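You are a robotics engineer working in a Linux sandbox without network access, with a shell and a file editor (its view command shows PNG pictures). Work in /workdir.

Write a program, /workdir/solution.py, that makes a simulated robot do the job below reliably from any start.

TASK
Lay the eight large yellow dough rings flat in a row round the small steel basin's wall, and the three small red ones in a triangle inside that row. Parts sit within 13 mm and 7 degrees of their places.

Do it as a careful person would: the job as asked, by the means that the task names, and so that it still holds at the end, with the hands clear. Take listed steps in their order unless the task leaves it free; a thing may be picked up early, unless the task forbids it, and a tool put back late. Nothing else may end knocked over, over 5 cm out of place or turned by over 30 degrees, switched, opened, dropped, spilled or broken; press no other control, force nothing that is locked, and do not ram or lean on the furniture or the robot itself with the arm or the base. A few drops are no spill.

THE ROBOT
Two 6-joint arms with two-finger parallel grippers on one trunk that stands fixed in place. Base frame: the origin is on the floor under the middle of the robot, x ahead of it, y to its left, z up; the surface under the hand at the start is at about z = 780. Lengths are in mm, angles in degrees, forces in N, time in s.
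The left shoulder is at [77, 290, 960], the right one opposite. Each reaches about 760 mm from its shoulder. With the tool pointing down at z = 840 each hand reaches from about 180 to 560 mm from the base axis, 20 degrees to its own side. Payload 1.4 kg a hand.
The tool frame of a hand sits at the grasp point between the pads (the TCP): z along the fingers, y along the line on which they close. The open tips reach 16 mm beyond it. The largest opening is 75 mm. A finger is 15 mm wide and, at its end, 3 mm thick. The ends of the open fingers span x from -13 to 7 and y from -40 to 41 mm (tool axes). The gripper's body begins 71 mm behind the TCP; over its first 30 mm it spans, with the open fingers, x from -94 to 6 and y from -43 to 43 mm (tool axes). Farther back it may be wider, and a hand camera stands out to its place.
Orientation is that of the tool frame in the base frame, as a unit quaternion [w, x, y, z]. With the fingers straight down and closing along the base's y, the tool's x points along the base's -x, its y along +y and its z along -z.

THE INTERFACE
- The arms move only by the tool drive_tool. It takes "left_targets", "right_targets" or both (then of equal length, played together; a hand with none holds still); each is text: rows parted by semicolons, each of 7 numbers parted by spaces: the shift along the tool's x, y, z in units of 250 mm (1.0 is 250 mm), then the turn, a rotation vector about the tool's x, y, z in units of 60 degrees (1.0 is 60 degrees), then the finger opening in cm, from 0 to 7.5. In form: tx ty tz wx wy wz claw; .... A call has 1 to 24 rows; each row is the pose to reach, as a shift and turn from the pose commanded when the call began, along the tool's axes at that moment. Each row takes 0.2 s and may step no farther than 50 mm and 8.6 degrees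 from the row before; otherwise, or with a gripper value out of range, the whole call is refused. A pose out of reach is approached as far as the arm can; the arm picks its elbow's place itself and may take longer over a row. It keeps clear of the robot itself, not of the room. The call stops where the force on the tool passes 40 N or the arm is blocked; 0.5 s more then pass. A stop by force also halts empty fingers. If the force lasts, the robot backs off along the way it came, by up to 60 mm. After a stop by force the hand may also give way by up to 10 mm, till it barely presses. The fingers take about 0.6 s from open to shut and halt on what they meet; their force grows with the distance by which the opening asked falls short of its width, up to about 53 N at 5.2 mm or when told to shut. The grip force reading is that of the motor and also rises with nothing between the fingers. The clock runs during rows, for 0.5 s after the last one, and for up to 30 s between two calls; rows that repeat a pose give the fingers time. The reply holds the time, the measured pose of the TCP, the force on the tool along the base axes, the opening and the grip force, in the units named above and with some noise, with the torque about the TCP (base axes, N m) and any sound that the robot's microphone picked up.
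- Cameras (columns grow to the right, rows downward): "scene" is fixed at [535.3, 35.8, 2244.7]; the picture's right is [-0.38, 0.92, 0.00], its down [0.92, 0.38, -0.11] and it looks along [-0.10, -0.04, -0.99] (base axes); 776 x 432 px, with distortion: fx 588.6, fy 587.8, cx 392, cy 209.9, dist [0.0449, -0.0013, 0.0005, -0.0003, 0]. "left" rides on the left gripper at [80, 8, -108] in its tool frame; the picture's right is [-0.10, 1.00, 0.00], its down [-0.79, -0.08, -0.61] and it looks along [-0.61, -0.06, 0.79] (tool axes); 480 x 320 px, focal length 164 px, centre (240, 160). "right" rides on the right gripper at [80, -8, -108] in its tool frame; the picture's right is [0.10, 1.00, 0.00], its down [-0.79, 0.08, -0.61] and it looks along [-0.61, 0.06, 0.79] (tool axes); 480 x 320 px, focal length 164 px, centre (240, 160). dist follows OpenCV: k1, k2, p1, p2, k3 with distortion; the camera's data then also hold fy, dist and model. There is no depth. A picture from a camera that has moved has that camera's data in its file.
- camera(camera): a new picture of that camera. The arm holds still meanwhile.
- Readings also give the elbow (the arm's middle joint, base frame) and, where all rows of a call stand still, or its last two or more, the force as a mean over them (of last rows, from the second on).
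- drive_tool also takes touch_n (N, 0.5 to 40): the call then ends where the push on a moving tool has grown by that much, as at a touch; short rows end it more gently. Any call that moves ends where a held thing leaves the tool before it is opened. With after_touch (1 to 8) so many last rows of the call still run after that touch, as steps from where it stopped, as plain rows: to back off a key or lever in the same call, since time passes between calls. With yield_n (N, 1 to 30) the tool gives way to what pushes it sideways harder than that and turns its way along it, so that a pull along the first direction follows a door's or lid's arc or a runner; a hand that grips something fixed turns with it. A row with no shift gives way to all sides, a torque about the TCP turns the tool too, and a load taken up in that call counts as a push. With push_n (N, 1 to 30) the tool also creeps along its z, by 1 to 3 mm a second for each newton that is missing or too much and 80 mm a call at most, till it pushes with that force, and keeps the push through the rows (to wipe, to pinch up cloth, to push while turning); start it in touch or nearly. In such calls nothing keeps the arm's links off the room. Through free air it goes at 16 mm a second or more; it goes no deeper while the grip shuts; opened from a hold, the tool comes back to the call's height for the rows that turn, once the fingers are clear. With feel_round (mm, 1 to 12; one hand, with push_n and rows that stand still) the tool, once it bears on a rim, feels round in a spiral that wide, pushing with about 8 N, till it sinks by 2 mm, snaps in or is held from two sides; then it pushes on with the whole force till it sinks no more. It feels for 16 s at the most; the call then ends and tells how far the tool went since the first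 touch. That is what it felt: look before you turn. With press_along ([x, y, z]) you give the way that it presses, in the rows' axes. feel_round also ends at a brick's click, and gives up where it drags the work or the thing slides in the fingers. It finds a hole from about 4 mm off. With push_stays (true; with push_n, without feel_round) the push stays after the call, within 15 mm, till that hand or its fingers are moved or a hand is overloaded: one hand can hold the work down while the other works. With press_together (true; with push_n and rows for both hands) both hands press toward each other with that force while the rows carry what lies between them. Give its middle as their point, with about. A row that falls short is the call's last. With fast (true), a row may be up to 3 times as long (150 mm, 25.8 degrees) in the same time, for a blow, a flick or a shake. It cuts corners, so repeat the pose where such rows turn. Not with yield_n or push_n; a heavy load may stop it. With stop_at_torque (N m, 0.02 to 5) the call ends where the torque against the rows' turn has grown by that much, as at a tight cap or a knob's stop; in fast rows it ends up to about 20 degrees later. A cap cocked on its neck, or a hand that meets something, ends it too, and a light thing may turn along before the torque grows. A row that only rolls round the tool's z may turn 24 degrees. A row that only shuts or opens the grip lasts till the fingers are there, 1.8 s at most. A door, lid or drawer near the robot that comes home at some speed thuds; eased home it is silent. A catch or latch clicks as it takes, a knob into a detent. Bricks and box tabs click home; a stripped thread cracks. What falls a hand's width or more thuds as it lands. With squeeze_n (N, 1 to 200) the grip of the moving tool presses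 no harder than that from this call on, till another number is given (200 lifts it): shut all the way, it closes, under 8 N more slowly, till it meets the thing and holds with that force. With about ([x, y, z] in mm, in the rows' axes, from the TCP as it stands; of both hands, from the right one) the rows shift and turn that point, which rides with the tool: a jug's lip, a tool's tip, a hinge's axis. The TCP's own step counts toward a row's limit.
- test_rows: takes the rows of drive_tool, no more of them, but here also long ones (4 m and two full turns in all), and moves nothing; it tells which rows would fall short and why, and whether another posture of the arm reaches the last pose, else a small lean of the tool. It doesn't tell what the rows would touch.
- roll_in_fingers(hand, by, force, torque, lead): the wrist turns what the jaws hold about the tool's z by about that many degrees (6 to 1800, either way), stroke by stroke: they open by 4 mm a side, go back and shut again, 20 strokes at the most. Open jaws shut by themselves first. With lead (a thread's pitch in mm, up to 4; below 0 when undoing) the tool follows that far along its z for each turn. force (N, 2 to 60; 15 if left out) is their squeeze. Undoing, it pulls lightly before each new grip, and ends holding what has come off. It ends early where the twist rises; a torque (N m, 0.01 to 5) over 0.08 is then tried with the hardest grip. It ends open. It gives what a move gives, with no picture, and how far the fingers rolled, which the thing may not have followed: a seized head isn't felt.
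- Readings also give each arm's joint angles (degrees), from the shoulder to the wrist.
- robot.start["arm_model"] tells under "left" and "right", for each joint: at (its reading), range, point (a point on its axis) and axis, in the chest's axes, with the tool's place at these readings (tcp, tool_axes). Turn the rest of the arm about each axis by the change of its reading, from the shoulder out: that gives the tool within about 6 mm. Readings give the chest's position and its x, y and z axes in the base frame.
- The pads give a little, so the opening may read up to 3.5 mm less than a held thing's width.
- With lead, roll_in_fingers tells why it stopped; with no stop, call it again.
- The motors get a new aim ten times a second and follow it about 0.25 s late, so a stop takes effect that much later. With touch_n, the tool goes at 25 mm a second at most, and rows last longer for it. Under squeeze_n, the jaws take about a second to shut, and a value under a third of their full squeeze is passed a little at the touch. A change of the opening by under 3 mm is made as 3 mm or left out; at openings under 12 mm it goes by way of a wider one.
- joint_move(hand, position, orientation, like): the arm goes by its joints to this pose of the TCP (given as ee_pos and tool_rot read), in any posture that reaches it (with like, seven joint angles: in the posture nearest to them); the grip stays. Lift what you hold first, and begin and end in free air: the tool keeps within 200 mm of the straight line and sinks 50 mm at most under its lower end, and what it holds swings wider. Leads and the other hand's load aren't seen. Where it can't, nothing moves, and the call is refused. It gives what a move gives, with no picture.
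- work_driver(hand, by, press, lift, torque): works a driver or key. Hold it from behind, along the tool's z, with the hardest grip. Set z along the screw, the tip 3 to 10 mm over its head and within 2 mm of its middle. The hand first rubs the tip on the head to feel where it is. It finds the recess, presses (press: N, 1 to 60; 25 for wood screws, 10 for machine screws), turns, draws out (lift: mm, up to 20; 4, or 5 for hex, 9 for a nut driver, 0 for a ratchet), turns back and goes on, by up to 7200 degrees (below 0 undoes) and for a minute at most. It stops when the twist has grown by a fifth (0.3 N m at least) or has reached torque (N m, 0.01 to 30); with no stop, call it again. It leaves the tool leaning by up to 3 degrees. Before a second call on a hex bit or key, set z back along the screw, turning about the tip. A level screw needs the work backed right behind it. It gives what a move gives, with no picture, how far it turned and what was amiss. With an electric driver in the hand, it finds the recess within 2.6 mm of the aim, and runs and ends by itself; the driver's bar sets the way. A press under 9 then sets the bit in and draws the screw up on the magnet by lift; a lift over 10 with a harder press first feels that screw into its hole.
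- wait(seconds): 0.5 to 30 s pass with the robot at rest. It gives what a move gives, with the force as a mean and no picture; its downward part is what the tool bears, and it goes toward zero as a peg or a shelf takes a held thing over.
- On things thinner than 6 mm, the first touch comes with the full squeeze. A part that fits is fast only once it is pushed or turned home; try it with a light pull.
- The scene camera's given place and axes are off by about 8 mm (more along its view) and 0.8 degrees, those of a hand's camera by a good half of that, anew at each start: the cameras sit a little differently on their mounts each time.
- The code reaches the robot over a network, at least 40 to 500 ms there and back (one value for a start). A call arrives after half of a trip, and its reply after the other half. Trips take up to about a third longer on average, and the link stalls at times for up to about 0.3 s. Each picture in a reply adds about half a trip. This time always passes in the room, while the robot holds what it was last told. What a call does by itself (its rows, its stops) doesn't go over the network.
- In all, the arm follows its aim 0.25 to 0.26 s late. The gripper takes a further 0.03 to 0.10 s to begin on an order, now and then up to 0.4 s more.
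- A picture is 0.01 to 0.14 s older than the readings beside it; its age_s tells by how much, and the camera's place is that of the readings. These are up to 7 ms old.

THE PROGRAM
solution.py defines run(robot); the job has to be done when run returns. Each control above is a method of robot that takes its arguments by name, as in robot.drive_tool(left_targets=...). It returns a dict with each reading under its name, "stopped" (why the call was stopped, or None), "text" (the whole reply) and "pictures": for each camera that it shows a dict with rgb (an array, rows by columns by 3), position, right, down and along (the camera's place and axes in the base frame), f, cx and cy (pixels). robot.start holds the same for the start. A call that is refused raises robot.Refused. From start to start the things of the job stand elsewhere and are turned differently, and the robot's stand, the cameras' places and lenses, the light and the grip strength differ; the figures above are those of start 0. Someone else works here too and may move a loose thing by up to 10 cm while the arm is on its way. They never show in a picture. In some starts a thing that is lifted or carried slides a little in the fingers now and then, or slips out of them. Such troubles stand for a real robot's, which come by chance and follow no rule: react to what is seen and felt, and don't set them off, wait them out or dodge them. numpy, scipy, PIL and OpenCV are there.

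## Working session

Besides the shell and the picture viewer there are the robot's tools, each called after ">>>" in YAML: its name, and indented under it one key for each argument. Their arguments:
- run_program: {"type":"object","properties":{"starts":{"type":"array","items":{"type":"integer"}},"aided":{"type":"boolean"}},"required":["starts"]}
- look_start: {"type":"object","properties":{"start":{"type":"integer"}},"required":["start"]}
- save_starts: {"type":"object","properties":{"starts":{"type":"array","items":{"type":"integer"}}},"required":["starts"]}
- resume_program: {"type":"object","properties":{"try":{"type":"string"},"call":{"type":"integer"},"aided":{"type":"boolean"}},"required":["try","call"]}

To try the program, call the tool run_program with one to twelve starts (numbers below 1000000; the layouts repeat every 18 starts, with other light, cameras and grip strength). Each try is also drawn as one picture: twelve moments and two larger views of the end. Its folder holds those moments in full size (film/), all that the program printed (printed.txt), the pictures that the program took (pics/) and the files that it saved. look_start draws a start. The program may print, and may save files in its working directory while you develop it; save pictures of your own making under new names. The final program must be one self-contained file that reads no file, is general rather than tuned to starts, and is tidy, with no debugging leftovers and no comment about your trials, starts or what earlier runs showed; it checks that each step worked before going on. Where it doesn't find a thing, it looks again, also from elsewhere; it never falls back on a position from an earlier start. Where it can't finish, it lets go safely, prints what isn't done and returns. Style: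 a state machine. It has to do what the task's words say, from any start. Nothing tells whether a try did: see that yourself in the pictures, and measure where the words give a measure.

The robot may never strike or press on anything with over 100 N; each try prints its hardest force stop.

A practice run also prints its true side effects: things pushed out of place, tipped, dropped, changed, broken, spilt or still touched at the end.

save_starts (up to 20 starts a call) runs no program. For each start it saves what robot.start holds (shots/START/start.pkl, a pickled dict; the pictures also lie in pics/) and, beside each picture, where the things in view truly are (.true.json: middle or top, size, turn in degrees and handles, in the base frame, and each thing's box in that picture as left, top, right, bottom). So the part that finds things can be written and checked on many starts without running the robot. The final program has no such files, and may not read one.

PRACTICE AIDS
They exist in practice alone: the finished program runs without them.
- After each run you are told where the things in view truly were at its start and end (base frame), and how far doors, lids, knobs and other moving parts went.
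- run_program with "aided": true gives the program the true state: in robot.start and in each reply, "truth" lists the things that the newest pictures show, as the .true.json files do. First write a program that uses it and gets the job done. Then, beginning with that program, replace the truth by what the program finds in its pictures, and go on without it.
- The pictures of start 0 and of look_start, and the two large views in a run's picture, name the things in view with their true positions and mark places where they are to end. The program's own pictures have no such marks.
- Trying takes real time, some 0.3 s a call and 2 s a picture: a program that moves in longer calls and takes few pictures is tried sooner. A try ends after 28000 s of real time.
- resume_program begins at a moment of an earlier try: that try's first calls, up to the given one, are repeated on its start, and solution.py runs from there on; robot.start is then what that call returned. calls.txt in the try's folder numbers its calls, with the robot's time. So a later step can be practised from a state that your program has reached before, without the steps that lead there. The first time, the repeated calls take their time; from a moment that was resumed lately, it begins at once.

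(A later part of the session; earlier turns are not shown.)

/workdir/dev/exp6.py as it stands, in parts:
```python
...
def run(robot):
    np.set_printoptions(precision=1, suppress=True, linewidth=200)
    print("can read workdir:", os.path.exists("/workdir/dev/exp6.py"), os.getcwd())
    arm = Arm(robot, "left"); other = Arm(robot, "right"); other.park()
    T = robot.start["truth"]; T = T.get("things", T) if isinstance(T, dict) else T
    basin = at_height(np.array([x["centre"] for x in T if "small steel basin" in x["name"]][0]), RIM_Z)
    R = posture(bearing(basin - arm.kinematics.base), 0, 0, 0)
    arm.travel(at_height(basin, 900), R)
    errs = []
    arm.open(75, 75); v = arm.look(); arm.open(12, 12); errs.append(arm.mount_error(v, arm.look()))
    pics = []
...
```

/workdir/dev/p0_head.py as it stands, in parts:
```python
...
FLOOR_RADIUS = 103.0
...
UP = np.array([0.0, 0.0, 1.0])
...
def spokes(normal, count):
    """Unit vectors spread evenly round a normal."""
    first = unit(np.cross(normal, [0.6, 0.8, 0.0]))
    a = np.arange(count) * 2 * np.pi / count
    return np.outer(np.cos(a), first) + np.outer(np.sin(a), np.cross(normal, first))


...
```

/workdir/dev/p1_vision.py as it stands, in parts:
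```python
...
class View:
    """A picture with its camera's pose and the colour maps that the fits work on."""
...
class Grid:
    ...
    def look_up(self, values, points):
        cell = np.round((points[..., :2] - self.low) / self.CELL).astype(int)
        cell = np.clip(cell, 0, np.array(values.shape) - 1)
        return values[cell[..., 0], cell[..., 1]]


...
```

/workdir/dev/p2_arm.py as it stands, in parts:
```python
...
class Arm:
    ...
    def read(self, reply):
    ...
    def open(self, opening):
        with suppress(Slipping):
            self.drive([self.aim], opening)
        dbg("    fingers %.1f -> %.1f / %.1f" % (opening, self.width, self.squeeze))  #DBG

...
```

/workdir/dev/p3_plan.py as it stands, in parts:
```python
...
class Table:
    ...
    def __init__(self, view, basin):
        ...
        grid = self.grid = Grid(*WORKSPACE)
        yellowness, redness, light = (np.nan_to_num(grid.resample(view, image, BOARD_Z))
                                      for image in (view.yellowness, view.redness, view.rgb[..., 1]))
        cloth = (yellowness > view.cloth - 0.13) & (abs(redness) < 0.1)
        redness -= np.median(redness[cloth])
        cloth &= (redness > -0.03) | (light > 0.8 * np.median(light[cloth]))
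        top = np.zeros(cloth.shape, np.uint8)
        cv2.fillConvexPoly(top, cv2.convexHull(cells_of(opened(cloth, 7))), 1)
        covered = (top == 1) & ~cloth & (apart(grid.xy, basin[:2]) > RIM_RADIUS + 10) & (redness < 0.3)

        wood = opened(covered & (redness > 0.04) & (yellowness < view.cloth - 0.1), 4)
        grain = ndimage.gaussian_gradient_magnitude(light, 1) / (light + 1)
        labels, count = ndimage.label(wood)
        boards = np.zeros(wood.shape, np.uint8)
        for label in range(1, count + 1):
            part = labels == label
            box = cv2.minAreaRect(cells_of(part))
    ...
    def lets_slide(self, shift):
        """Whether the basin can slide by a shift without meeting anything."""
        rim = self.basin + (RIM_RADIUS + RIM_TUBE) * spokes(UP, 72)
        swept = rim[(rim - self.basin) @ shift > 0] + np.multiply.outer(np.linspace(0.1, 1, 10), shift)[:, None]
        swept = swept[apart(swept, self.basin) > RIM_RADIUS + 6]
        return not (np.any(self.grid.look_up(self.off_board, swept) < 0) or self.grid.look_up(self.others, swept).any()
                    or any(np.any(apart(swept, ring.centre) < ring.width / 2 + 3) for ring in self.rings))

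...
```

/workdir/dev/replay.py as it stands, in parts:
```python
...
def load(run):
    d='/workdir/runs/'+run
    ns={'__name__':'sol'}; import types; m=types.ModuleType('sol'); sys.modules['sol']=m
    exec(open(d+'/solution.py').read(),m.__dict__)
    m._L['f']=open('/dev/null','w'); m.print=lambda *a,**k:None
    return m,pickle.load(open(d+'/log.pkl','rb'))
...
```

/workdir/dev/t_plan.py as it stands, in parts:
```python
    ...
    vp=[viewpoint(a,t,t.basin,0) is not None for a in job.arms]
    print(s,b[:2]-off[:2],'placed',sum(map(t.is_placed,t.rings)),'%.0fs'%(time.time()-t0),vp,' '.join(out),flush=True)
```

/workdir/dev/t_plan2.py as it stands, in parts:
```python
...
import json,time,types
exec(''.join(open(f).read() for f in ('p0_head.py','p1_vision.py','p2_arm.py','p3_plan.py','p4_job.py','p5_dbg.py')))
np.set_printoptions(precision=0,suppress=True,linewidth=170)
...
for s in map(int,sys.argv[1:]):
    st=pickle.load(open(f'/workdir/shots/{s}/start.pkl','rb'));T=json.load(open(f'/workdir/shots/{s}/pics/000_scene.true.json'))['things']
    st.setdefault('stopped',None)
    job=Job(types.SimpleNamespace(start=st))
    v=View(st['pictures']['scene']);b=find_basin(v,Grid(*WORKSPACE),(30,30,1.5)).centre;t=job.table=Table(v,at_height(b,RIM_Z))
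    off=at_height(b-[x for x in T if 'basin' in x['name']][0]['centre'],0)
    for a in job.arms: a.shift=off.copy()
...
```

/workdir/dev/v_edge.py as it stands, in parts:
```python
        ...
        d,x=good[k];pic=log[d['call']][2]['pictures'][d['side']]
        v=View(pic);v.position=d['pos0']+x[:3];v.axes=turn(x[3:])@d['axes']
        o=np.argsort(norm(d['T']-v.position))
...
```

View /tmp/m0.png

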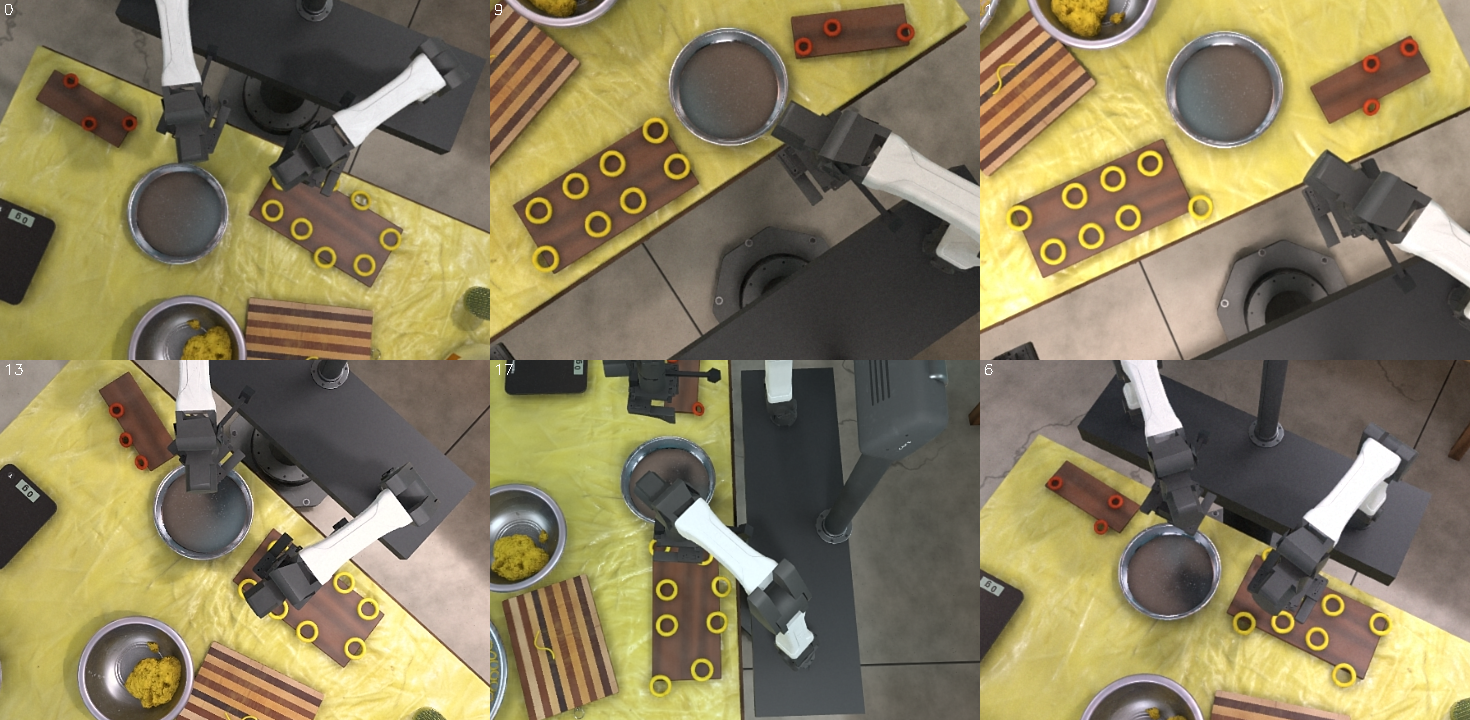

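```bash
cd /workdir/dev && python - <<'E'
import glob,pickle,os,re,numpy as np
out={}
for d in sorted(glob.glob('/workdir/runs/*_start*'),reverse=True):
    s=int(d.split('start')[-1]); 
    if s%18 in out or not os.path.exists(d+'/log.pkl'): continue
    try: st,log=pickle.load(open(d+'/log.pkl','rb'))
    except Exception as e: continue
    for e in log:
        if len(e)==3 and e[0]=='camera' and e[1].get('camera')=='scene' and e[2].get('truth'):
            r=e[2]
            if abs(r['left_ee_pos'][1])>450 and abs(r['right_ee_pos'][1])>450: out[s%18]=(d,st,r)
            break
print({k:v[0][14:] for k,v in sorted(out.items())}); pickle.dump(out,open('parked.pkl','wb'))
E
python - <<'E'
def sub(f,a,b,n=1):
    s=open(f).read(); assert s.count(a)==n,(f,a,s.count(a)); open(f,'w').write(s.replace(a,b))
import os; os.chdir('/workdir/dev')
sub('p3_plan.py','''        covered = (top == 1) & ~cloth''','''        self.top = top == 1
        covered = self.top & ~cloth''')
sub('p3_plan.py','''        """Whether the basin can slide by a shift without meeting anything."""
''','''        """Whether the basin can slide by a shift without meeting anything or leaving the table's top."""
        if not self.grid.look_up(self.top, self.basin + shift + FLOOR_RADIUS * spokes(UP, 36)).all():
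            return False
''')
for f in ('t_plan.py','t_plan2.py'):
    s=open(f).read()
    a=s.index("    st=pickle.load(open(f'/workdir/shots"); b=s.index("    st.setdefault")
    s=s[:a]+"""    P=pickle.load(open('parked.pkl','rb'))
    if s in P: _,st,r=P[s]; T=r['truth']; T=T.get('things',T) if isinstance(T,dict) else T; pic=r['pictures']['scene']
    else: st=pickle.load(open(f'/workdir/shots/{s}/start.pkl','rb'));T=json.load(open(f'/workdir/shots/{s}/pics/000_scene.true.json'))['things']; pic=st['pictures']['scene']
"""+s[b:].replace("View(st['pictures']['scene'])","View(pic)").replace("if 'basin' in x['name']","if 'small steel basin' in x['name']")
    s=s.replace("print(s,b[:2]-off[:2],","print(s,b[:2]-off[:2],'edge %.0f'%(t.grid.xy[:,int((b[1]+740)/2)][t.top[:,int((b[1]+740)/2)]][:,0].min()-off[0]),")
    open(f,'w').write(s)
E
cd /workdir/dev; export OMP_NUM_THREADS=1; python t_plan.py 0 1 2 3 4 5 6 7 8 > /tmp/a & python t_plan.py 9 10 11 12 13 14 15 16 17 >/tmp/b; wait; cat /tmp/a /tmp/b
```

```text
Traceback (most recent call last):
  File "<stdin>", line 11, in <module>
KeyError: 'left_ee_pos'
Traceback (most recent call last):
  File "/workdir/dev/t_plan.py", line 7, in <module>
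    P=pickle.load(open('parked.pkl','rb'))
                  ~~~~^^^^^^^^^^^^^^^^^^^
FileNotFoundError: [Errno 2] No such file or directory: 'parked.pkl'
Traceback (most recent call last):
  File "/workdir/dev/t_plan.py", line 7, in <module>
    P=pickle.load(open('parked.pkl','rb'))
                  ~~~~^^^^^^^^^^^^^^^^^^^
FileNotFoundError: [Errno 2] No such file or directory: 'parked.pkl'
```

```bash
cd /workdir/dev && python - <<'E'
import glob,pickle,os,re,numpy as np
out={}
for d in sorted(glob.glob('/workdir/runs/*_start*'),reverse=True):
    s=int(d.split('start')[-1]); 
    if s%18 in out or not os.path.exists(d+'/log.pkl'): continue
    try: st,log=pickle.load(open(d+'/log.pkl','rb'))
    except Exception as e: continue
    moves=0
    for e in log:
        if len(e)!=3: break
        moves+=e[0]=='joint_move'
        if e[0]=='camera' and e[1].get('camera')=='scene' and e[2].get('truth'):
            if moves>=2: out[s%18]=(d,st,e[2])
            break
print({k:v[0][14:] for k,v in sorted(out.items())}); pickle.dump(out,open('parked.pkl','wb'))
E
export OMP_NUM_THREADS=1; python t_plan.py 0 1 2 3 4 5 6 7 8 > /tmp/a & python t_plan.py 9 10 11 12 13 14 15 16 17 >/tmp/b; wait; cat /tmp/a /tmp/b
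```

```text
{0: '033_start0', 1: '042_start1', 2: '042_start2', 3: '042_start3', 4: '042_start4', 5: '040_start95', 6: '042_start6', 7: '033_start7', 8: '042_start8', 9: '033_start9', 10: '042_start10', 11: '033_start11', 12: '042_start12', 13: '042_start13', 14: '033_start14', 15: '042_start15', 16: '042_start16', 17: '042_start17'}
0 [ 547. -106.] edge 292 placed 11 4s [True, True] SLIDEr[-44. -21.] R2 R5 R5 lw6 R2 L5 lw6 R2 L1 lw11 R4[3,4] R1 R0 R0 SLIDEr[45. 21.]
1 [638. -56.] edge 390 placed 11 4s [True, True] SLIDEr[-144.  -39.] R2 lb10 R4[10,3] lb10 R4 lb7 R0 L2 lb7 R0 L2 L6[15,4] R1 R0 R1 SLIDEr[145.  39.]
2 [ 559. -148.] edge 345 placed 11 4s [True, True] SLIDEr[-48.  -9.] R2 R5 R6 lw6 R2 lw7 R3 lw7 R2 L3 lw19(s19) R5[16,3] R1 R0 R4 SLIDEr[49.  9.]
3 [ 439. -159.] edge 247 placed 11 5s [True, True] R0 lw6 R2 lw7 R3 lw6 R2 L1 lw6 R2 L1 L11[1,4] R0 R0 R0
4 [ 390. -143.] edge 199 placed 11 2s [True, True] R0 R0 R2 R3 L0 R6(s15) L1 L6[16,3] R0 R1 R2
5 [455. -66.] edge 293 placed 11 3s [True, True] R2 lb6 R0 L6[6,4] lb6 R0 L0 L6[4,5] L0 L4[4,4] R0 R0 R1
6 [376. -44.] edge 198 placed 11 2s [True, True] L0 L1 L0 L1 L0 L0 L3 L6[2,2] R0 R0 R0
7 [ 466. -108.] edge 244 placed 11 3s [True, True] R1 R2 R6(s14) lw6 R2 L1 lw6 R2 L1 L5[16,3] R0 R0 R1
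8 [ 565. -131.] edge 349 placed 11 5s [True, True] SLIDEr[-55. -20.] R2 R7 R6 lw7 R3 lw8 R4 lw7 R3 L3 L21[5,3] R1 R0 R3 SLIDEr[56. 21.]
9 [ 552. -143.] edge 391 placed 11 6s [True, True] SLIDEr[-38. -10.] R3 lw10 R6 lw10 R6 lw8 R4 lw9 R5 lw7 R3 L3 lw14 R5[15,4] R1 R0 R0
10 [ 501. -150.] edge 346 placed 11 4s [True, True] R1 R5 R5 lw6 R2 lw6 R2 lw6 R2 L6 lw13 R5[16,3] R0 R0 R0
11 [492. -59.] edge 345 placed 11 5s [True, True] R2 lb11 R5[5,3] L9[3,4] lb6 R0 L1 lb6 R0 L0 L5[16,3] R0 R0 R3
12 [ 577. -163.] edge 399 placed 11 5s [True, True] SLIDEr[-57. -15.] R3 R10(s19) lw10 R6 lw8 R4 lw9 R5 lw9 R4 L7 lw13 R6[15,4] R1 R0 R0 SLIDEr[58. 16.]
13 [398.  -1.] edge 244 placed 11 2s [True, True] L1 L1 L0 L1 L0 L0 L0 L4[4,4] R0 R1 R1
14 [449. -52.] edge 248 placed 11 5s [True, True] R2 lb6 R0 L5[5,3] lb6 R0 L0 L5[5,3] L0 L11[2,2] R0 R1 R1
15 [ 497. -150.] edge 294 placed 11 6s [True, True] R1 R2 R3 lw6 R2 lw6 R2 lw6 R2 L2 lw10 R4[4,4] R0 R0 R1
16 [ 460. -150.] edge 296 placed 11 4s [True, True] R1 R2 R2 R4 L2 lw6 R2 L1 L9[8,3] R0 R1 R1
17 [ 360. -150.] edge 192 placed 11 2s [True, True] R0 R1 R1 R3 R4(s14) L0 L1 L5[15,3] R0 R0 R3(s15)
```

```bash
cd /workdir; cat dev/build.sh; wc -l dev/p*.py; cat dev/p0_head.py dev/p1_vision.py
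```

```text
#!/bin/bash
cd /workdir/dev
if [ "$1" = final ]; then cat p0_head.py p1_vision.py p2_arm.py p3_plan.py p4_job.py | grep -v '#DBG' > ../solution.py
else cat p0_head.py p1_vision.py p2_arm.py p3_plan.py p4_job.py p5_dbg.py > ../solution.py; fi
python -m py_compile ../solution.py && wc -l ../solution.py
  187 dev/p0_head.py
  303 dev/p1_vision.py
  451 dev/p2_arm.py
  370 dev/p3_plan.py
  445 dev/p4_job.py
   99 dev/p5_dbg.py
 1855 total
"""Lay eight yellow dough rings round the basin's wall and three red ones inside them.

The job is a state machine that looks afresh before every transfer:

    SURVEY -> CALIBRATE -> SURVEY -> DECIDE -> APPROACH -> GRASP -> CARRY -> LAY
           -> SURVEY -> DECIDE -> ... -> SURVEY -> DECIDE -> FINISH

DECIDE may also call for SLIDE, which draws a far basin nearer and pushes it back at the
end, for INSPECT, which checks doubtful rings from close by, or for SEARCH, which looks
for rings that the scene camera doesn't show.  RECOVER follows any stop.

The scene camera tells what lies where; the hand cameras guide each grasp and each
setting down.  A ring is held across its width, too lightly to dent it.  Where the hand
that reaches a ring does not reach its place, it lays it down within reach of the other.

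Lengths are in mm and angles in degrees, in the base frame unless said otherwise.
"""
from collections import Counter
from contextlib import suppress
from copy import copy
from dataclasses import dataclass, field, replace
from enum import Enum

import cv2
import numpy as np
from scipy import ndimage
from scipy.optimize import least_squares
from scipy.spatial.transform import Rotation

# The things of the job.
TABLE_Z = 780.0
BOARD_Z = 792.0
FLOOR_Z = 784.0                               # the basin's floor
FLOOR_RADIUS = 103.0
RIM_Z, RIM_RADIUS, RIM_TUBE = 815.0, 119.0, 2.5
TUBE = 5.0                                    # radius of the strand of dough
RADIUS = {"yellow": 21.7, "red": 13.7}        # of the circle that the strand follows
COUNT = {"yellow": 8, "red": 3}
PATTERN = {"yellow": 75.0, "red": 25.5}       # from the basin's middle to the rings' middles
GRIP = {"yellow": 50.3, "red": 35.3}          # the opening that holds a ring with about 1 N
FLAT = {"yellow": 10.0, "red": 16.0}          # a ring that seems to lean less than this lies flat
TOLERANCE = 8.0                               # a ring farther than this from its place is laid anew

# The hand, in its tool frame.
TIP_Z = 16.0
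FINGER_Z = np.r_[TIP_Z:-25:-4, -32, -42, -52]                 # where a finger's sections are taken
FINGER_BACK = np.minimum(-2.5 - 1.05 * (TIP_Z - FINGER_Z), -5)
FINGER_FRONT = np.minimum(5 + 0.4 * (TIP_Z - FINGER_Z), 7)
FINGER_THICKNESS = np.interp(FINGER_Z, [-52, -37, -22, -11, 16], [24, 15, 7.5, 5.5, 3])
FINGERTIP = np.array([3.5, 1.7, TIP_Z])       # the corner that the camera sees; y from the pad
PINCH_X = -1.0                                # where the pads meet a ring
BODY = ((-94, 7), (-43, 43), (-110, -71))
WRIST = ((-90, 0), (-45, 45), (-200, -150))
CAMERA = ((62, 98), (-23, 23), (-125, -92))

# What the robot keeps apart by itself: two balls round the hand, its mounting plate and an arm's base.
BALLS, BALL_RADII = np.array([(-18.0, 0.0, -92.0), (65.0, 0.0, -138.0)]), np.array([72.0, 32.0])
PLATE = np.array([163.0, 440.0, 871.0])       # its upper front corner
BASE_RADIUS = 55.0

UP = np.array([0.0, 0.0, 1.0])
DOWNWARD = np.diag([-1.0, 1.0, -1.0])         # the tool's axes with the fingers straight down


# ---------------------------------------------------------------------------- geometry

def norm(v):
    return np.linalg.norm(v, axis=-1)


def unit(v):
    return v / np.maximum(norm(v), 1e-9)[..., None]


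def turn(vector):
    """The rotation matrices of rotation vectors (radians)."""
    return Rotation.from_rotvec(np.array(vector, float)).as_matrix()


def turn_vector(matrix):
    return Rotation.from_matrix(matrix).as_rotvec()


def about(axis, degrees):
    """Rotations by the given angles about axis 0, 1 or 2."""
    return turn(np.multiply.outer(np.radians(degrees), np.eye(3)[axis]))


def heading(degrees):
    """Level unit vectors."""
    a = np.radians(degrees)
    return np.stack([np.cos(a), np.sin(a), np.zeros_like(a)], -1)


def bearing(v):
    return np.degrees(np.arctan2(v[..., 1], v[..., 0]))


def angle_between(a, b):
    return np.degrees(np.arccos(np.clip(np.sum(a * b, -1), -1, 1)))


def apart(a, b):
    """The level distance between points."""
    return norm((a - b)[..., :2])


def at_height(point, z):
    return np.array([point[0], point[1], z])


def spokes(normal, count):
    """Unit vectors spread evenly round a normal."""
    first = unit(np.cross(normal, [0.6, 0.8, 0.0]))
    a = np.arange(count) * 2 * np.pi / count
    return np.outer(np.cos(a), first) + np.outer(np.sin(a), np.cross(normal, first))


def corners(box):
    return np.stack(np.meshgrid(*box), -1).reshape(-1, 3).astype(float)


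def lattice(box):
    """Points spread through a box."""
    return corners([np.linspace(low, high, 3) for low, high in box])


def finger(opening, side):
    """Points round one finger (side -1 or 1): six for each section, from the tip up."""
    x = np.repeat(np.linspace(FINGER_BACK, FINGER_FRONT, 3, axis=1), 2, axis=1)
    y = side * (opening / 2 + np.outer(FINGER_THICKNESS, [0, 1] * 3))
    return np.stack(np.broadcast_arrays(x, y, FINGER_Z[:, None]), -1)


def fingertips(opening):
    return np.vstack([finger(opening, side)[0] for side in (-1, 1)])


def shrink(vector, by):
    """What is left of a vector beyond a dead zone."""
    return unit(vector) * max(norm(vector) - by, 0)


def excess(value, scale):
    """A cost that grows as the square of a positive value."""
    return (np.maximum(value, 0) / scale) ** 2


@dataclass(eq=False)
class Ring:
    kind: str
    centre: np.ndarray
    normal: np.ndarray = field(default_factory=UP.copy)
    quality: float = 0.0                      # the share of its visible outline that was found
    sightings: list = field(default_factory=list)     # (view, centre in that view)
    examined: bool = False                    # a hand camera has measured how it lies
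    guessed: bool = False                     # the latest scene picture doesn't show it
    faulty: bool = False                      # it rests on another ring or on the wall
    tries: int = 0
    failed: list = field(default_factory=list)        # the camera's sides in the tries that failed

    @property
    def radius(self):
        return RADIUS[self.kind]

    @property
    def width(self):
        return 2 * (self.radius + TUBE)

    @property
    def tilt(self):
        return float(angle_between(self.normal, UP))

    def carried(self, position, rotation):
        """From the frame of a tool at this pose to the base frame."""
        return Ring(self.kind, position + rotation @ self.centre, rotation @ self.normal)

    def in_tool(self, position, rotation):
        return self.carried(-position @ rotation, rotation.T)

    def distance(self, points):
        """From points to the ring's surface."""
        d = points - self.centre
        along = d @ self.normal
        across = np.sqrt(np.maximum(np.sum(d * d, -1) - along ** 2, 0))
        return np.hypot(across - self.radius, along) - TUBE


# ---------------------------------------------------------------------------- pictures

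class View:
    """A picture with its camera's pose and the colour maps that the fits work on."""

    def __init__(self, picture):
        self.position = np.array(picture["position"], float)
        axes = np.array([picture["right"], picture["down"], picture["along"]], float).T
        self.axes = Rotation.from_matrix(axes).as_matrix()
        self.focal = np.array([picture["f"], picture.get("fy", picture["f"])])
        self.middle = np.array([picture["cx"], picture["cy"]]) - 0.5
        self.lens = np.array(picture.get("dist", np.zeros(5)), float)
        self.rgb = cv2.GaussianBlur(picture["rgb"].astype(np.float32), (0, 0), 0.7)
        r, g, b = self.rgb.transpose(2, 0, 1)
        self.yellowness = (g - b) / (g + 25)
        self.redness = (r - g) / (r + g + 25)
        cloth = (self.yellowness > 0.27) & (abs(self.redness) < 0.09) & (g > 60)
        self.cloth, self.cloth_chroma = 0.41, 85.0
        if cloth.sum() > 2000:
            self.cloth, self.cloth_chroma = np.median(self.yellowness[cloth]), np.median((g - b)[cloth])
        not_red = np.clip((0.26 - self.redness) / 0.08, 0, 1)
        self.maps = {                         # each runs from 0 off the thing to 1 on it
            "yellow": np.clip((self.yellowness - self.cloth - 0.03) / 0.16, 0, 1) * not_red,
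            "red": np.clip((self.redness - 0.26) / 0.2, 0, 1),
            "steel": np.clip((self.cloth - 0.06 - self.yellowness) / (self.cloth - 0.12), 0, 1),
        }

    def project(self, points):
        local = (points - self.position) @ self.axes
        u = local[..., :2] / np.maximum(local[..., 2:], 1.0)
        if self.lens.any():
            k1, k2, p1, p2, k3 = self.lens
            x, y = u[..., 0], u[..., 1]
            r2 = x * x + y * y
            k = 1 + r2 * (k1 + r2 * (k2 + r2 * k3))
            u = np.stack([x * k + 2 * p1 * x * y + p2 * (r2 + 2 * x * x),
                          y * k + 2 * p2 * x * y + p1 * (r2 + 2 * y * y)], -1)
        return u * self.focal + self.middle

    def pixels_per_mm(self, point):
        return self.focal[0] / max((point - self.position) @ self.axes[:, 2], 20.0)

    def sample(self, image, pixels):
        """Values of an image at pixels; NaN outside the picture and where it is hidden."""
        return ndimage.map_coordinates(image, [pixels[..., 1], pixels[..., 0]], order=1, cval=np.nan)

    def hull(self, points, margin):
        """The pixels in the convex hull of these points, and within a margin round it."""
        mask = np.zeros(self.rgb.shape[:2], np.uint8)
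        pixels = np.clip(self.project(points.reshape(-1, 3)), -5000, 5000)
        cv2.fillConvexPoly(mask, cv2.convexHull(np.int32(np.round(pixels))), 1)
        return cv2.dilate(mask, np.ones((2 * margin + 1,) * 2, np.uint8)) > 0

    def hide(self, points, margin=2):
        """Leave the hull of these points out of all fits."""
        hidden = self.hull(points, margin)
        for image in self.maps.values():
            image[hidden] = np.nan

    def allow_for_glare(self, rim):
        """Inside the basin, where glare makes them pale, tell the rings by any strong colour."""
        inside = self.hull(rim + (RIM_RADIUS - 8) * spokes(UP, 36), 0)
        r, g, b = self.rgb.transpose(2, 0, 1)
        for kind, chroma in (("yellow", g - b - np.maximum(r - g - 30, 0)), ("red", r - g)):
            strong = np.clip((chroma / self.cloth_chroma - 0.4) / 0.4, 0, 1)
            self.maps[kind] = np.maximum(self.maps[kind], inside * strong)

    def unsquashed(self, centre, axis, ratio):
        """The view in which a thing that is squashed along an axis has its own shape again."""
        squash = np.eye(3) + (ratio - 1) * np.outer(axis, axis)
        view = copy(self)
        view.position, view.axes = centre + np.linalg.solve(squash, self.position - centre), squash @ self.axes
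        return view


class Grid:
    """A level grid of cells on which pictures are seen from straight above."""
    CELL = 2.0

    def __init__(self, low, high):
        self.low = np.array(low[:2], float)
        x, y = (np.arange(a, b, self.CELL) for a, b in zip(low[:2], high[:2]))
        self.xy = np.stack(np.meshgrid(x, y, indexing="ij"), -1)

    def resample(self, view, image, z):
        points = np.dstack([self.xy, np.full(self.xy.shape[:2], z)])
        return view.sample(image, view.project(points))

    def band_mean(self, values, inner, outer):
        """Round each cell: the mean of the seen values in an annulus, and the share seen."""
        n = int(outer / self.CELL) + 1
        r = self.CELL * np.hypot(*np.mgrid[-n:n + 1, -n:n + 1])
        kernel = ((r >= inner) & (r <= outer)).astype(np.float32)
        total, seen = (cv2.filter2D(a.astype(np.float32), -1, kernel / kernel.sum(),
                                    borderType=cv2.BORDER_CONSTANT)
                       for a in (np.nan_to_num(values), np.isfinite(values)))
        return total / np.maximum(seen, 0.05), seen

    def peaks(self, score, least, spacing):
        """The places of the local maxima, best first."""
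        size = 2 * int(spacing / self.CELL) + 1
        top = (score >= ndimage.maximum_filter(score, size)) & (score > least)
        return self.xy[top][np.argsort(-score[top])]

    def look_up(self, values, points):
        cell = np.round((points[..., :2] - self.low) / self.CELL).astype(int)
        cell = np.clip(cell, 0, np.array(values.shape) - 1)
        return values[cell[..., 0], cell[..., 1]]


WORKSPACE = ((140.0, -740.0), (860.0, 760.0))


def outline(eye, centre, normal, radius, tube, count):
    """Points on a torus's outer, then inner outline, with their outward and lengthwise directions."""
    out = spokes(normal, count)
    strand, along = centre + radius * out, np.cross(normal, out)
    side = unit(np.cross(strand - eye, along)) * np.sign((eye - centre) @ normal)
    return (np.vstack([strand + tube * side, strand - tube * side]),
            np.vstack([side, -side]), np.vstack([along, along]), strand)


def trace_edges(view, kind, centre, normal, reach):
    """Search up to reach pixels across a modelled outline for the edge in the picture.

    Returns the outline's points, the edge's offsets from them (pixels, outward), how a
    shift of each point changes its offset, which edges were found and which were in view.
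    """
    shape = (RIM_RADIUS, RIM_TUBE, 120) if kind == "steel" else (RADIUS[kind], TUBE, 40)
    points, outward, along, strand = outline(view.position, centre, normal, *shape)
    rays = unit(points - view.position)
    if kind == "steel":
        visible = np.arange(len(points)) < len(strand)
    else:
        visible = norm(np.cross(rays[:, None], strand - view.position)).min(1) > TUBE - 0.4
    visible &= (points - view.position) @ view.axes[:, 2] > 25
    pixels = view.project(points)
    slopes = np.stack([(view.project(points + 0.1 * e) - pixels) / 0.1 for e in np.eye(3)], -1)
    tangent = unit(np.einsum("nij,nj->ni", slopes, along))
    across = np.column_stack([tangent[:, 1], -tangent[:, 0]])
    across *= np.sign(np.einsum("ni,nij,nj->n", across, slopes, outward))[:, None]

    steps = np.arange(-reach - 1.5, reach + 1.6, 0.5)
    profile = view.sample(view.maps[kind], pixels[:, None] + steps[:, None] * across[:, None])
    visible &= np.isfinite(profile[:, abs(steps) < 1.6]).all(1)
    fall = np.nan_to_num(profile[:, :-4] - profile[:, 4:])
    steps = steps[2:-2]
    best = np.argmax((fall * (1 - 0.3 * (steps / reach) ** 2))[:, 1:-1], 1) + 1
    a, b, c = (fall[np.arange(len(fall)), best + i] for i in (-1, 0, 1))
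    found = visible & (b > 0.25)
    if kind != "steel":                       # against its own colour a ring shows no edge
        visible &= found | (profile < 0.6).any(1)
    offsets = steps[best] + np.clip(0.25 * (a - c) / np.minimum(a - 2 * b + c, -1e-3), -0.75, 0.75)
    return points, offsets, np.einsum("ni,nij->nj", across, slopes), found, visible


def fit_outline(kind, sightings, normal, spread, tilt_spread, capture=4.0):
    """Fit one normal, and a centre for each (view, centre) sighting, to the edges seen.

    spread (mm; along x, y, z) and tilt_spread tell how well the guess is known, capture
    how far off its outline may be.  Returns the centres, the normal, and for each
    sighting the share of the visible outline that fits and the share that is visible.
    """
    views = [view for view, _ in sightings]
    guess = np.array([centre for _, centre in sightings], float)
    centres, first_normal, count = guess.copy(), normal, len(views)
    swell = np.zeros(count)                   # blur makes an outline seem wider, in pixels
    stiffness = np.r_[np.tile(np.r_[1 / np.asarray(spread, float), 2.0], count),
                      np.full(3, 1 / np.radians(tilt_spread))] ** 2
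    for part in (1.0, 0.8, 0.6, 0.4, 0.3, 0.3, 0.3):
        error = np.r_[np.column_stack([guess - centres, -swell]).ravel(), np.cross(normal, first_normal)]
        matrix, pull = np.diag(stiffness), stiffness * error
        quality, seen = [], []
        for i, view in enumerate(views):
            scale = view.pixels_per_mm(centres[i])
            reach = max(1.5, np.ceil(2 * part * capture * scale) / 2)
            points, offsets, slopes, found, visible = trace_edges(view, kind, centres[i], normal, reach)
            misfit = offsets - swell[i]
            rows = np.zeros((len(points), len(pull)))
            rows[:, 4 * i:4 * i + 3], rows[:, 4 * i + 3] = slopes, 1.0
            rows[:, -3:] = np.cross(points - centres[i], slopes)
            weights = found / (1 + (misfit / (0.35 * reach)) ** 2)
            matrix += rows.T @ (rows * weights[:, None])
            pull += rows.T @ (misfit * weights)
            fits = found * np.exp(-(misfit / (0.6 + 0.4 * scale)) ** 2)
            quality.append(fits.sum() / max(visible.sum(), 1))
            seen.append(visible.mean() * (2 if kind == "steel" else 1))
        step = np.linalg.solve(matrix, pull)
        centres += step[:-3].reshape(count, 4)[:, :3]
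        swell += step[3:-3:4]
        normal = turn(step[-3:]) @ normal
    return centres, normal, quality, seen


def leanings(normal):
    """A normal and others that lean from it by up to 45 degrees."""
    leant = [np.cos(a) * normal + np.sin(a) * spokes(normal, n)
             for a, n in ((np.radians(15), 6), (np.radians(30), 10), (np.radians(45), 14))]
    return np.vstack([normal, *leant])


def likely_poses(view, kind, centre, normal, search):
    """Coarse search round a guess: the best few (centre, normal) with unlike normals."""
    steps = np.linspace(-search, search, 2 * int(search / 2.5) + 1)
    axes = spokes(normal, 4)[:2]
    shifts = np.stack(np.meshgrid(steps, steps), -1).reshape(-1, 2) @ axes
    moved = (view.project(centre + shifts) - view.project(centre))[:, None]
    poses = []
    for leant in leanings(normal):
        flanks, _, _, strand = outline(view.position, centre, leant, RADIUS[kind], TUBE + 4, 20)
        values = view.sample(view.maps[kind], view.project(np.vstack([strand, flanks])) + moved)
        on, outside, inside = np.split(values, 3, axis=1)
        contrast = on - 0.4 * outside - 0.6 * inside
        score = np.nansum(contrast, 1) / np.maximum(np.isfinite(contrast).sum(1), 11)
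        poses.append((score.max(), centre + shifts[np.argmax(score)], leant))
    poses.sort(key=lambda pose: -pose[0])
    chosen = []
    for score, place, leant in poses:
        if score > max(0.2, 0.7 * poses[0][0]) and all(angle_between(leant, n) > 25 for _, n in chosen):
            chosen.append((place, leant))
    return chosen[:3]


def locate_ring(view, guess, search, spread, tilt_spread):
    """The ring near a guess, fitted to this view and to the guess's earlier sightings, or None."""
    best, best_score = None, 0.0
    for centre, normal in likely_poses(view, guess.kind, guess.centre, guess.normal, search):
        sightings = [(view, centre)] + guess.sightings
        centres, normal, quality, seen = fit_outline(guess.kind, sightings, normal, spread, tilt_spread)
        turned = angle_between(normal, guess.normal)      # one view fits two ways of leaning alike
        score = np.mean(quality) - 0.002 * turned
        if quality[0] > 0.5 and seen[0] > 0.35 and turned < min(3 * tilt_spread + 20, 55) and score > best_score:
            fitted = [(v, c) for (v, _), c in zip(sightings, centres)]
            best, best_score = Ring(guess.kind, centres[0], normal, quality[0], fitted), score
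    return best


def find_rings(view, grid, resting, spread, tilt_spread):
    """All rings on a part of the table, the surest first; resting(kind, point) tells how one would lie."""
    rings = []
    for kind, radius in RADIUS.items():
        values = grid.resample(view, view.maps[kind], TABLE_Z + 12)
        on, seen = grid.band_mean(values, radius - 4, radius + 4)
        hole, _ = grid.band_mean(values, 0, radius - 8)
        labels, count = ndimage.label(values > 0.5)
        blobs = [grid.xy[labels == label] for label in range(1, count + 1)]
        blobs = [cells for cells in blobs if 0.3 < len(cells) * grid.CELL ** 2 / (4 * np.pi * radius * TUBE) < 1.8]
        found = []
        for seed in [*grid.peaks((on - hole) * (seen > 0.4), 0.25, 12), *(cells.mean(0) for cells in blobs)]:
            guess = resting(kind, seed)
            if all(apart(guess.centre, ring.centre) > 10 for ring in found):
                found += filter(None, [locate_ring(view, guess, 7.5, spread, tilt_spread)])
        for cells in blobs:                   # from afar, a leaning ring may show no hole
            guess = resting(kind, cells.mean(0))
            if (view.pixels_per_mm(guess.centre) * (radius - TUBE) < 5
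                    and abs(norm(cells - cells.mean(0)).max() - radius - TUBE) < 5):
                found.append(guess)
        for ring in sorted(found, key=lambda ring: -ring.quality):
            if all(other.kind != kind or apart(ring.centre, other.centre) > 10 for other in rings):
                rings.append(ring)
    return rings


def locate_basin(view, guess, spread, tilt_spread=0.7, captures=(10.0,)):
    """The basin's rim near a guess of its middle, or None; its quality is the share of it that was found."""
    centre, normal = guess, UP
    for capture in captures:
        (centre,), normal, (fitting,), (seen,) = fit_outline("steel", [(view, centre)], normal, spread, tilt_spread, capture)
    return Ring("steel", centre, normal, fitting * seen) if fitting > 0.45 and fitting * seen > 0.1 else None


def find_basin(view, grid, spread, tilt_spread=0.7):
    """The basin's rim anywhere on a part of the table, if much of it is in view; else None."""
    values = grid.resample(view, view.maps["steel"], RIM_Z)
    edge = RIM_RADIUS + RIM_TUBE
    wall, seen = grid.band_mean(values, edge - 9, edge - 2)
    around, _ = grid.band_mean(values, edge + 2, edge + 9)
    seeds = grid.peaks((wall - around) * (seen > 0.4), 0.25, 20)[:3]
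    rims = (locate_basin(view, at_height(seed, RIM_Z), spread, tilt_spread, (20.0, 8.0)) for seed in seeds)
    return max((rim for rim in rims if rim and rim.quality > 0.35), key=lambda rim: rim.quality, default=None)


def find_fingertip(view, bare, point):
    """The direction to the fingertip near a point, or None; bare shows what is behind it."""
    left, top = np.round(view.project(point)).astype(int) - (20, 16)
    window = np.s_[top:top + 38, left:left + 41]
    front, back = (v.rgb[window][..., :2].mean(-1) for v in (view, bare))
    contrast = back - np.percentile(front[-8:], 15)
    cover = np.clip(((back - front) / np.maximum(contrast, 10) - 0.15) / 0.7, 0, 1)
    labels, _ = ndimage.label(cover > 0.5)
    if not labels[-12:].any():
        return None
    cover *= ndimage.binary_dilation(labels == np.bincount(labels[-12:].ravel())[1:].argmax() + 1, iterations=3)
    width = cover.sum(1)
    row = int(np.argmax(width >= 1.8))        # half the width of the blunt end, whatever the blur
    if not 3 <= row < 30:
        return None
    column = np.average(np.arange(41), weights=cover[row - 1:row + 2].sum(0))
    if contrast[row - 3:row + 5, max(int(column) - 4, 0):int(column) + 6].min() < 25:
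        return None
    pixel = (left + column, top + row - (width[row] - 1.8) / (width[row] - width[row - 1]))
    return unit(view.axes @ np.r_[(pixel - view.middle) / view.focal, 1])
```

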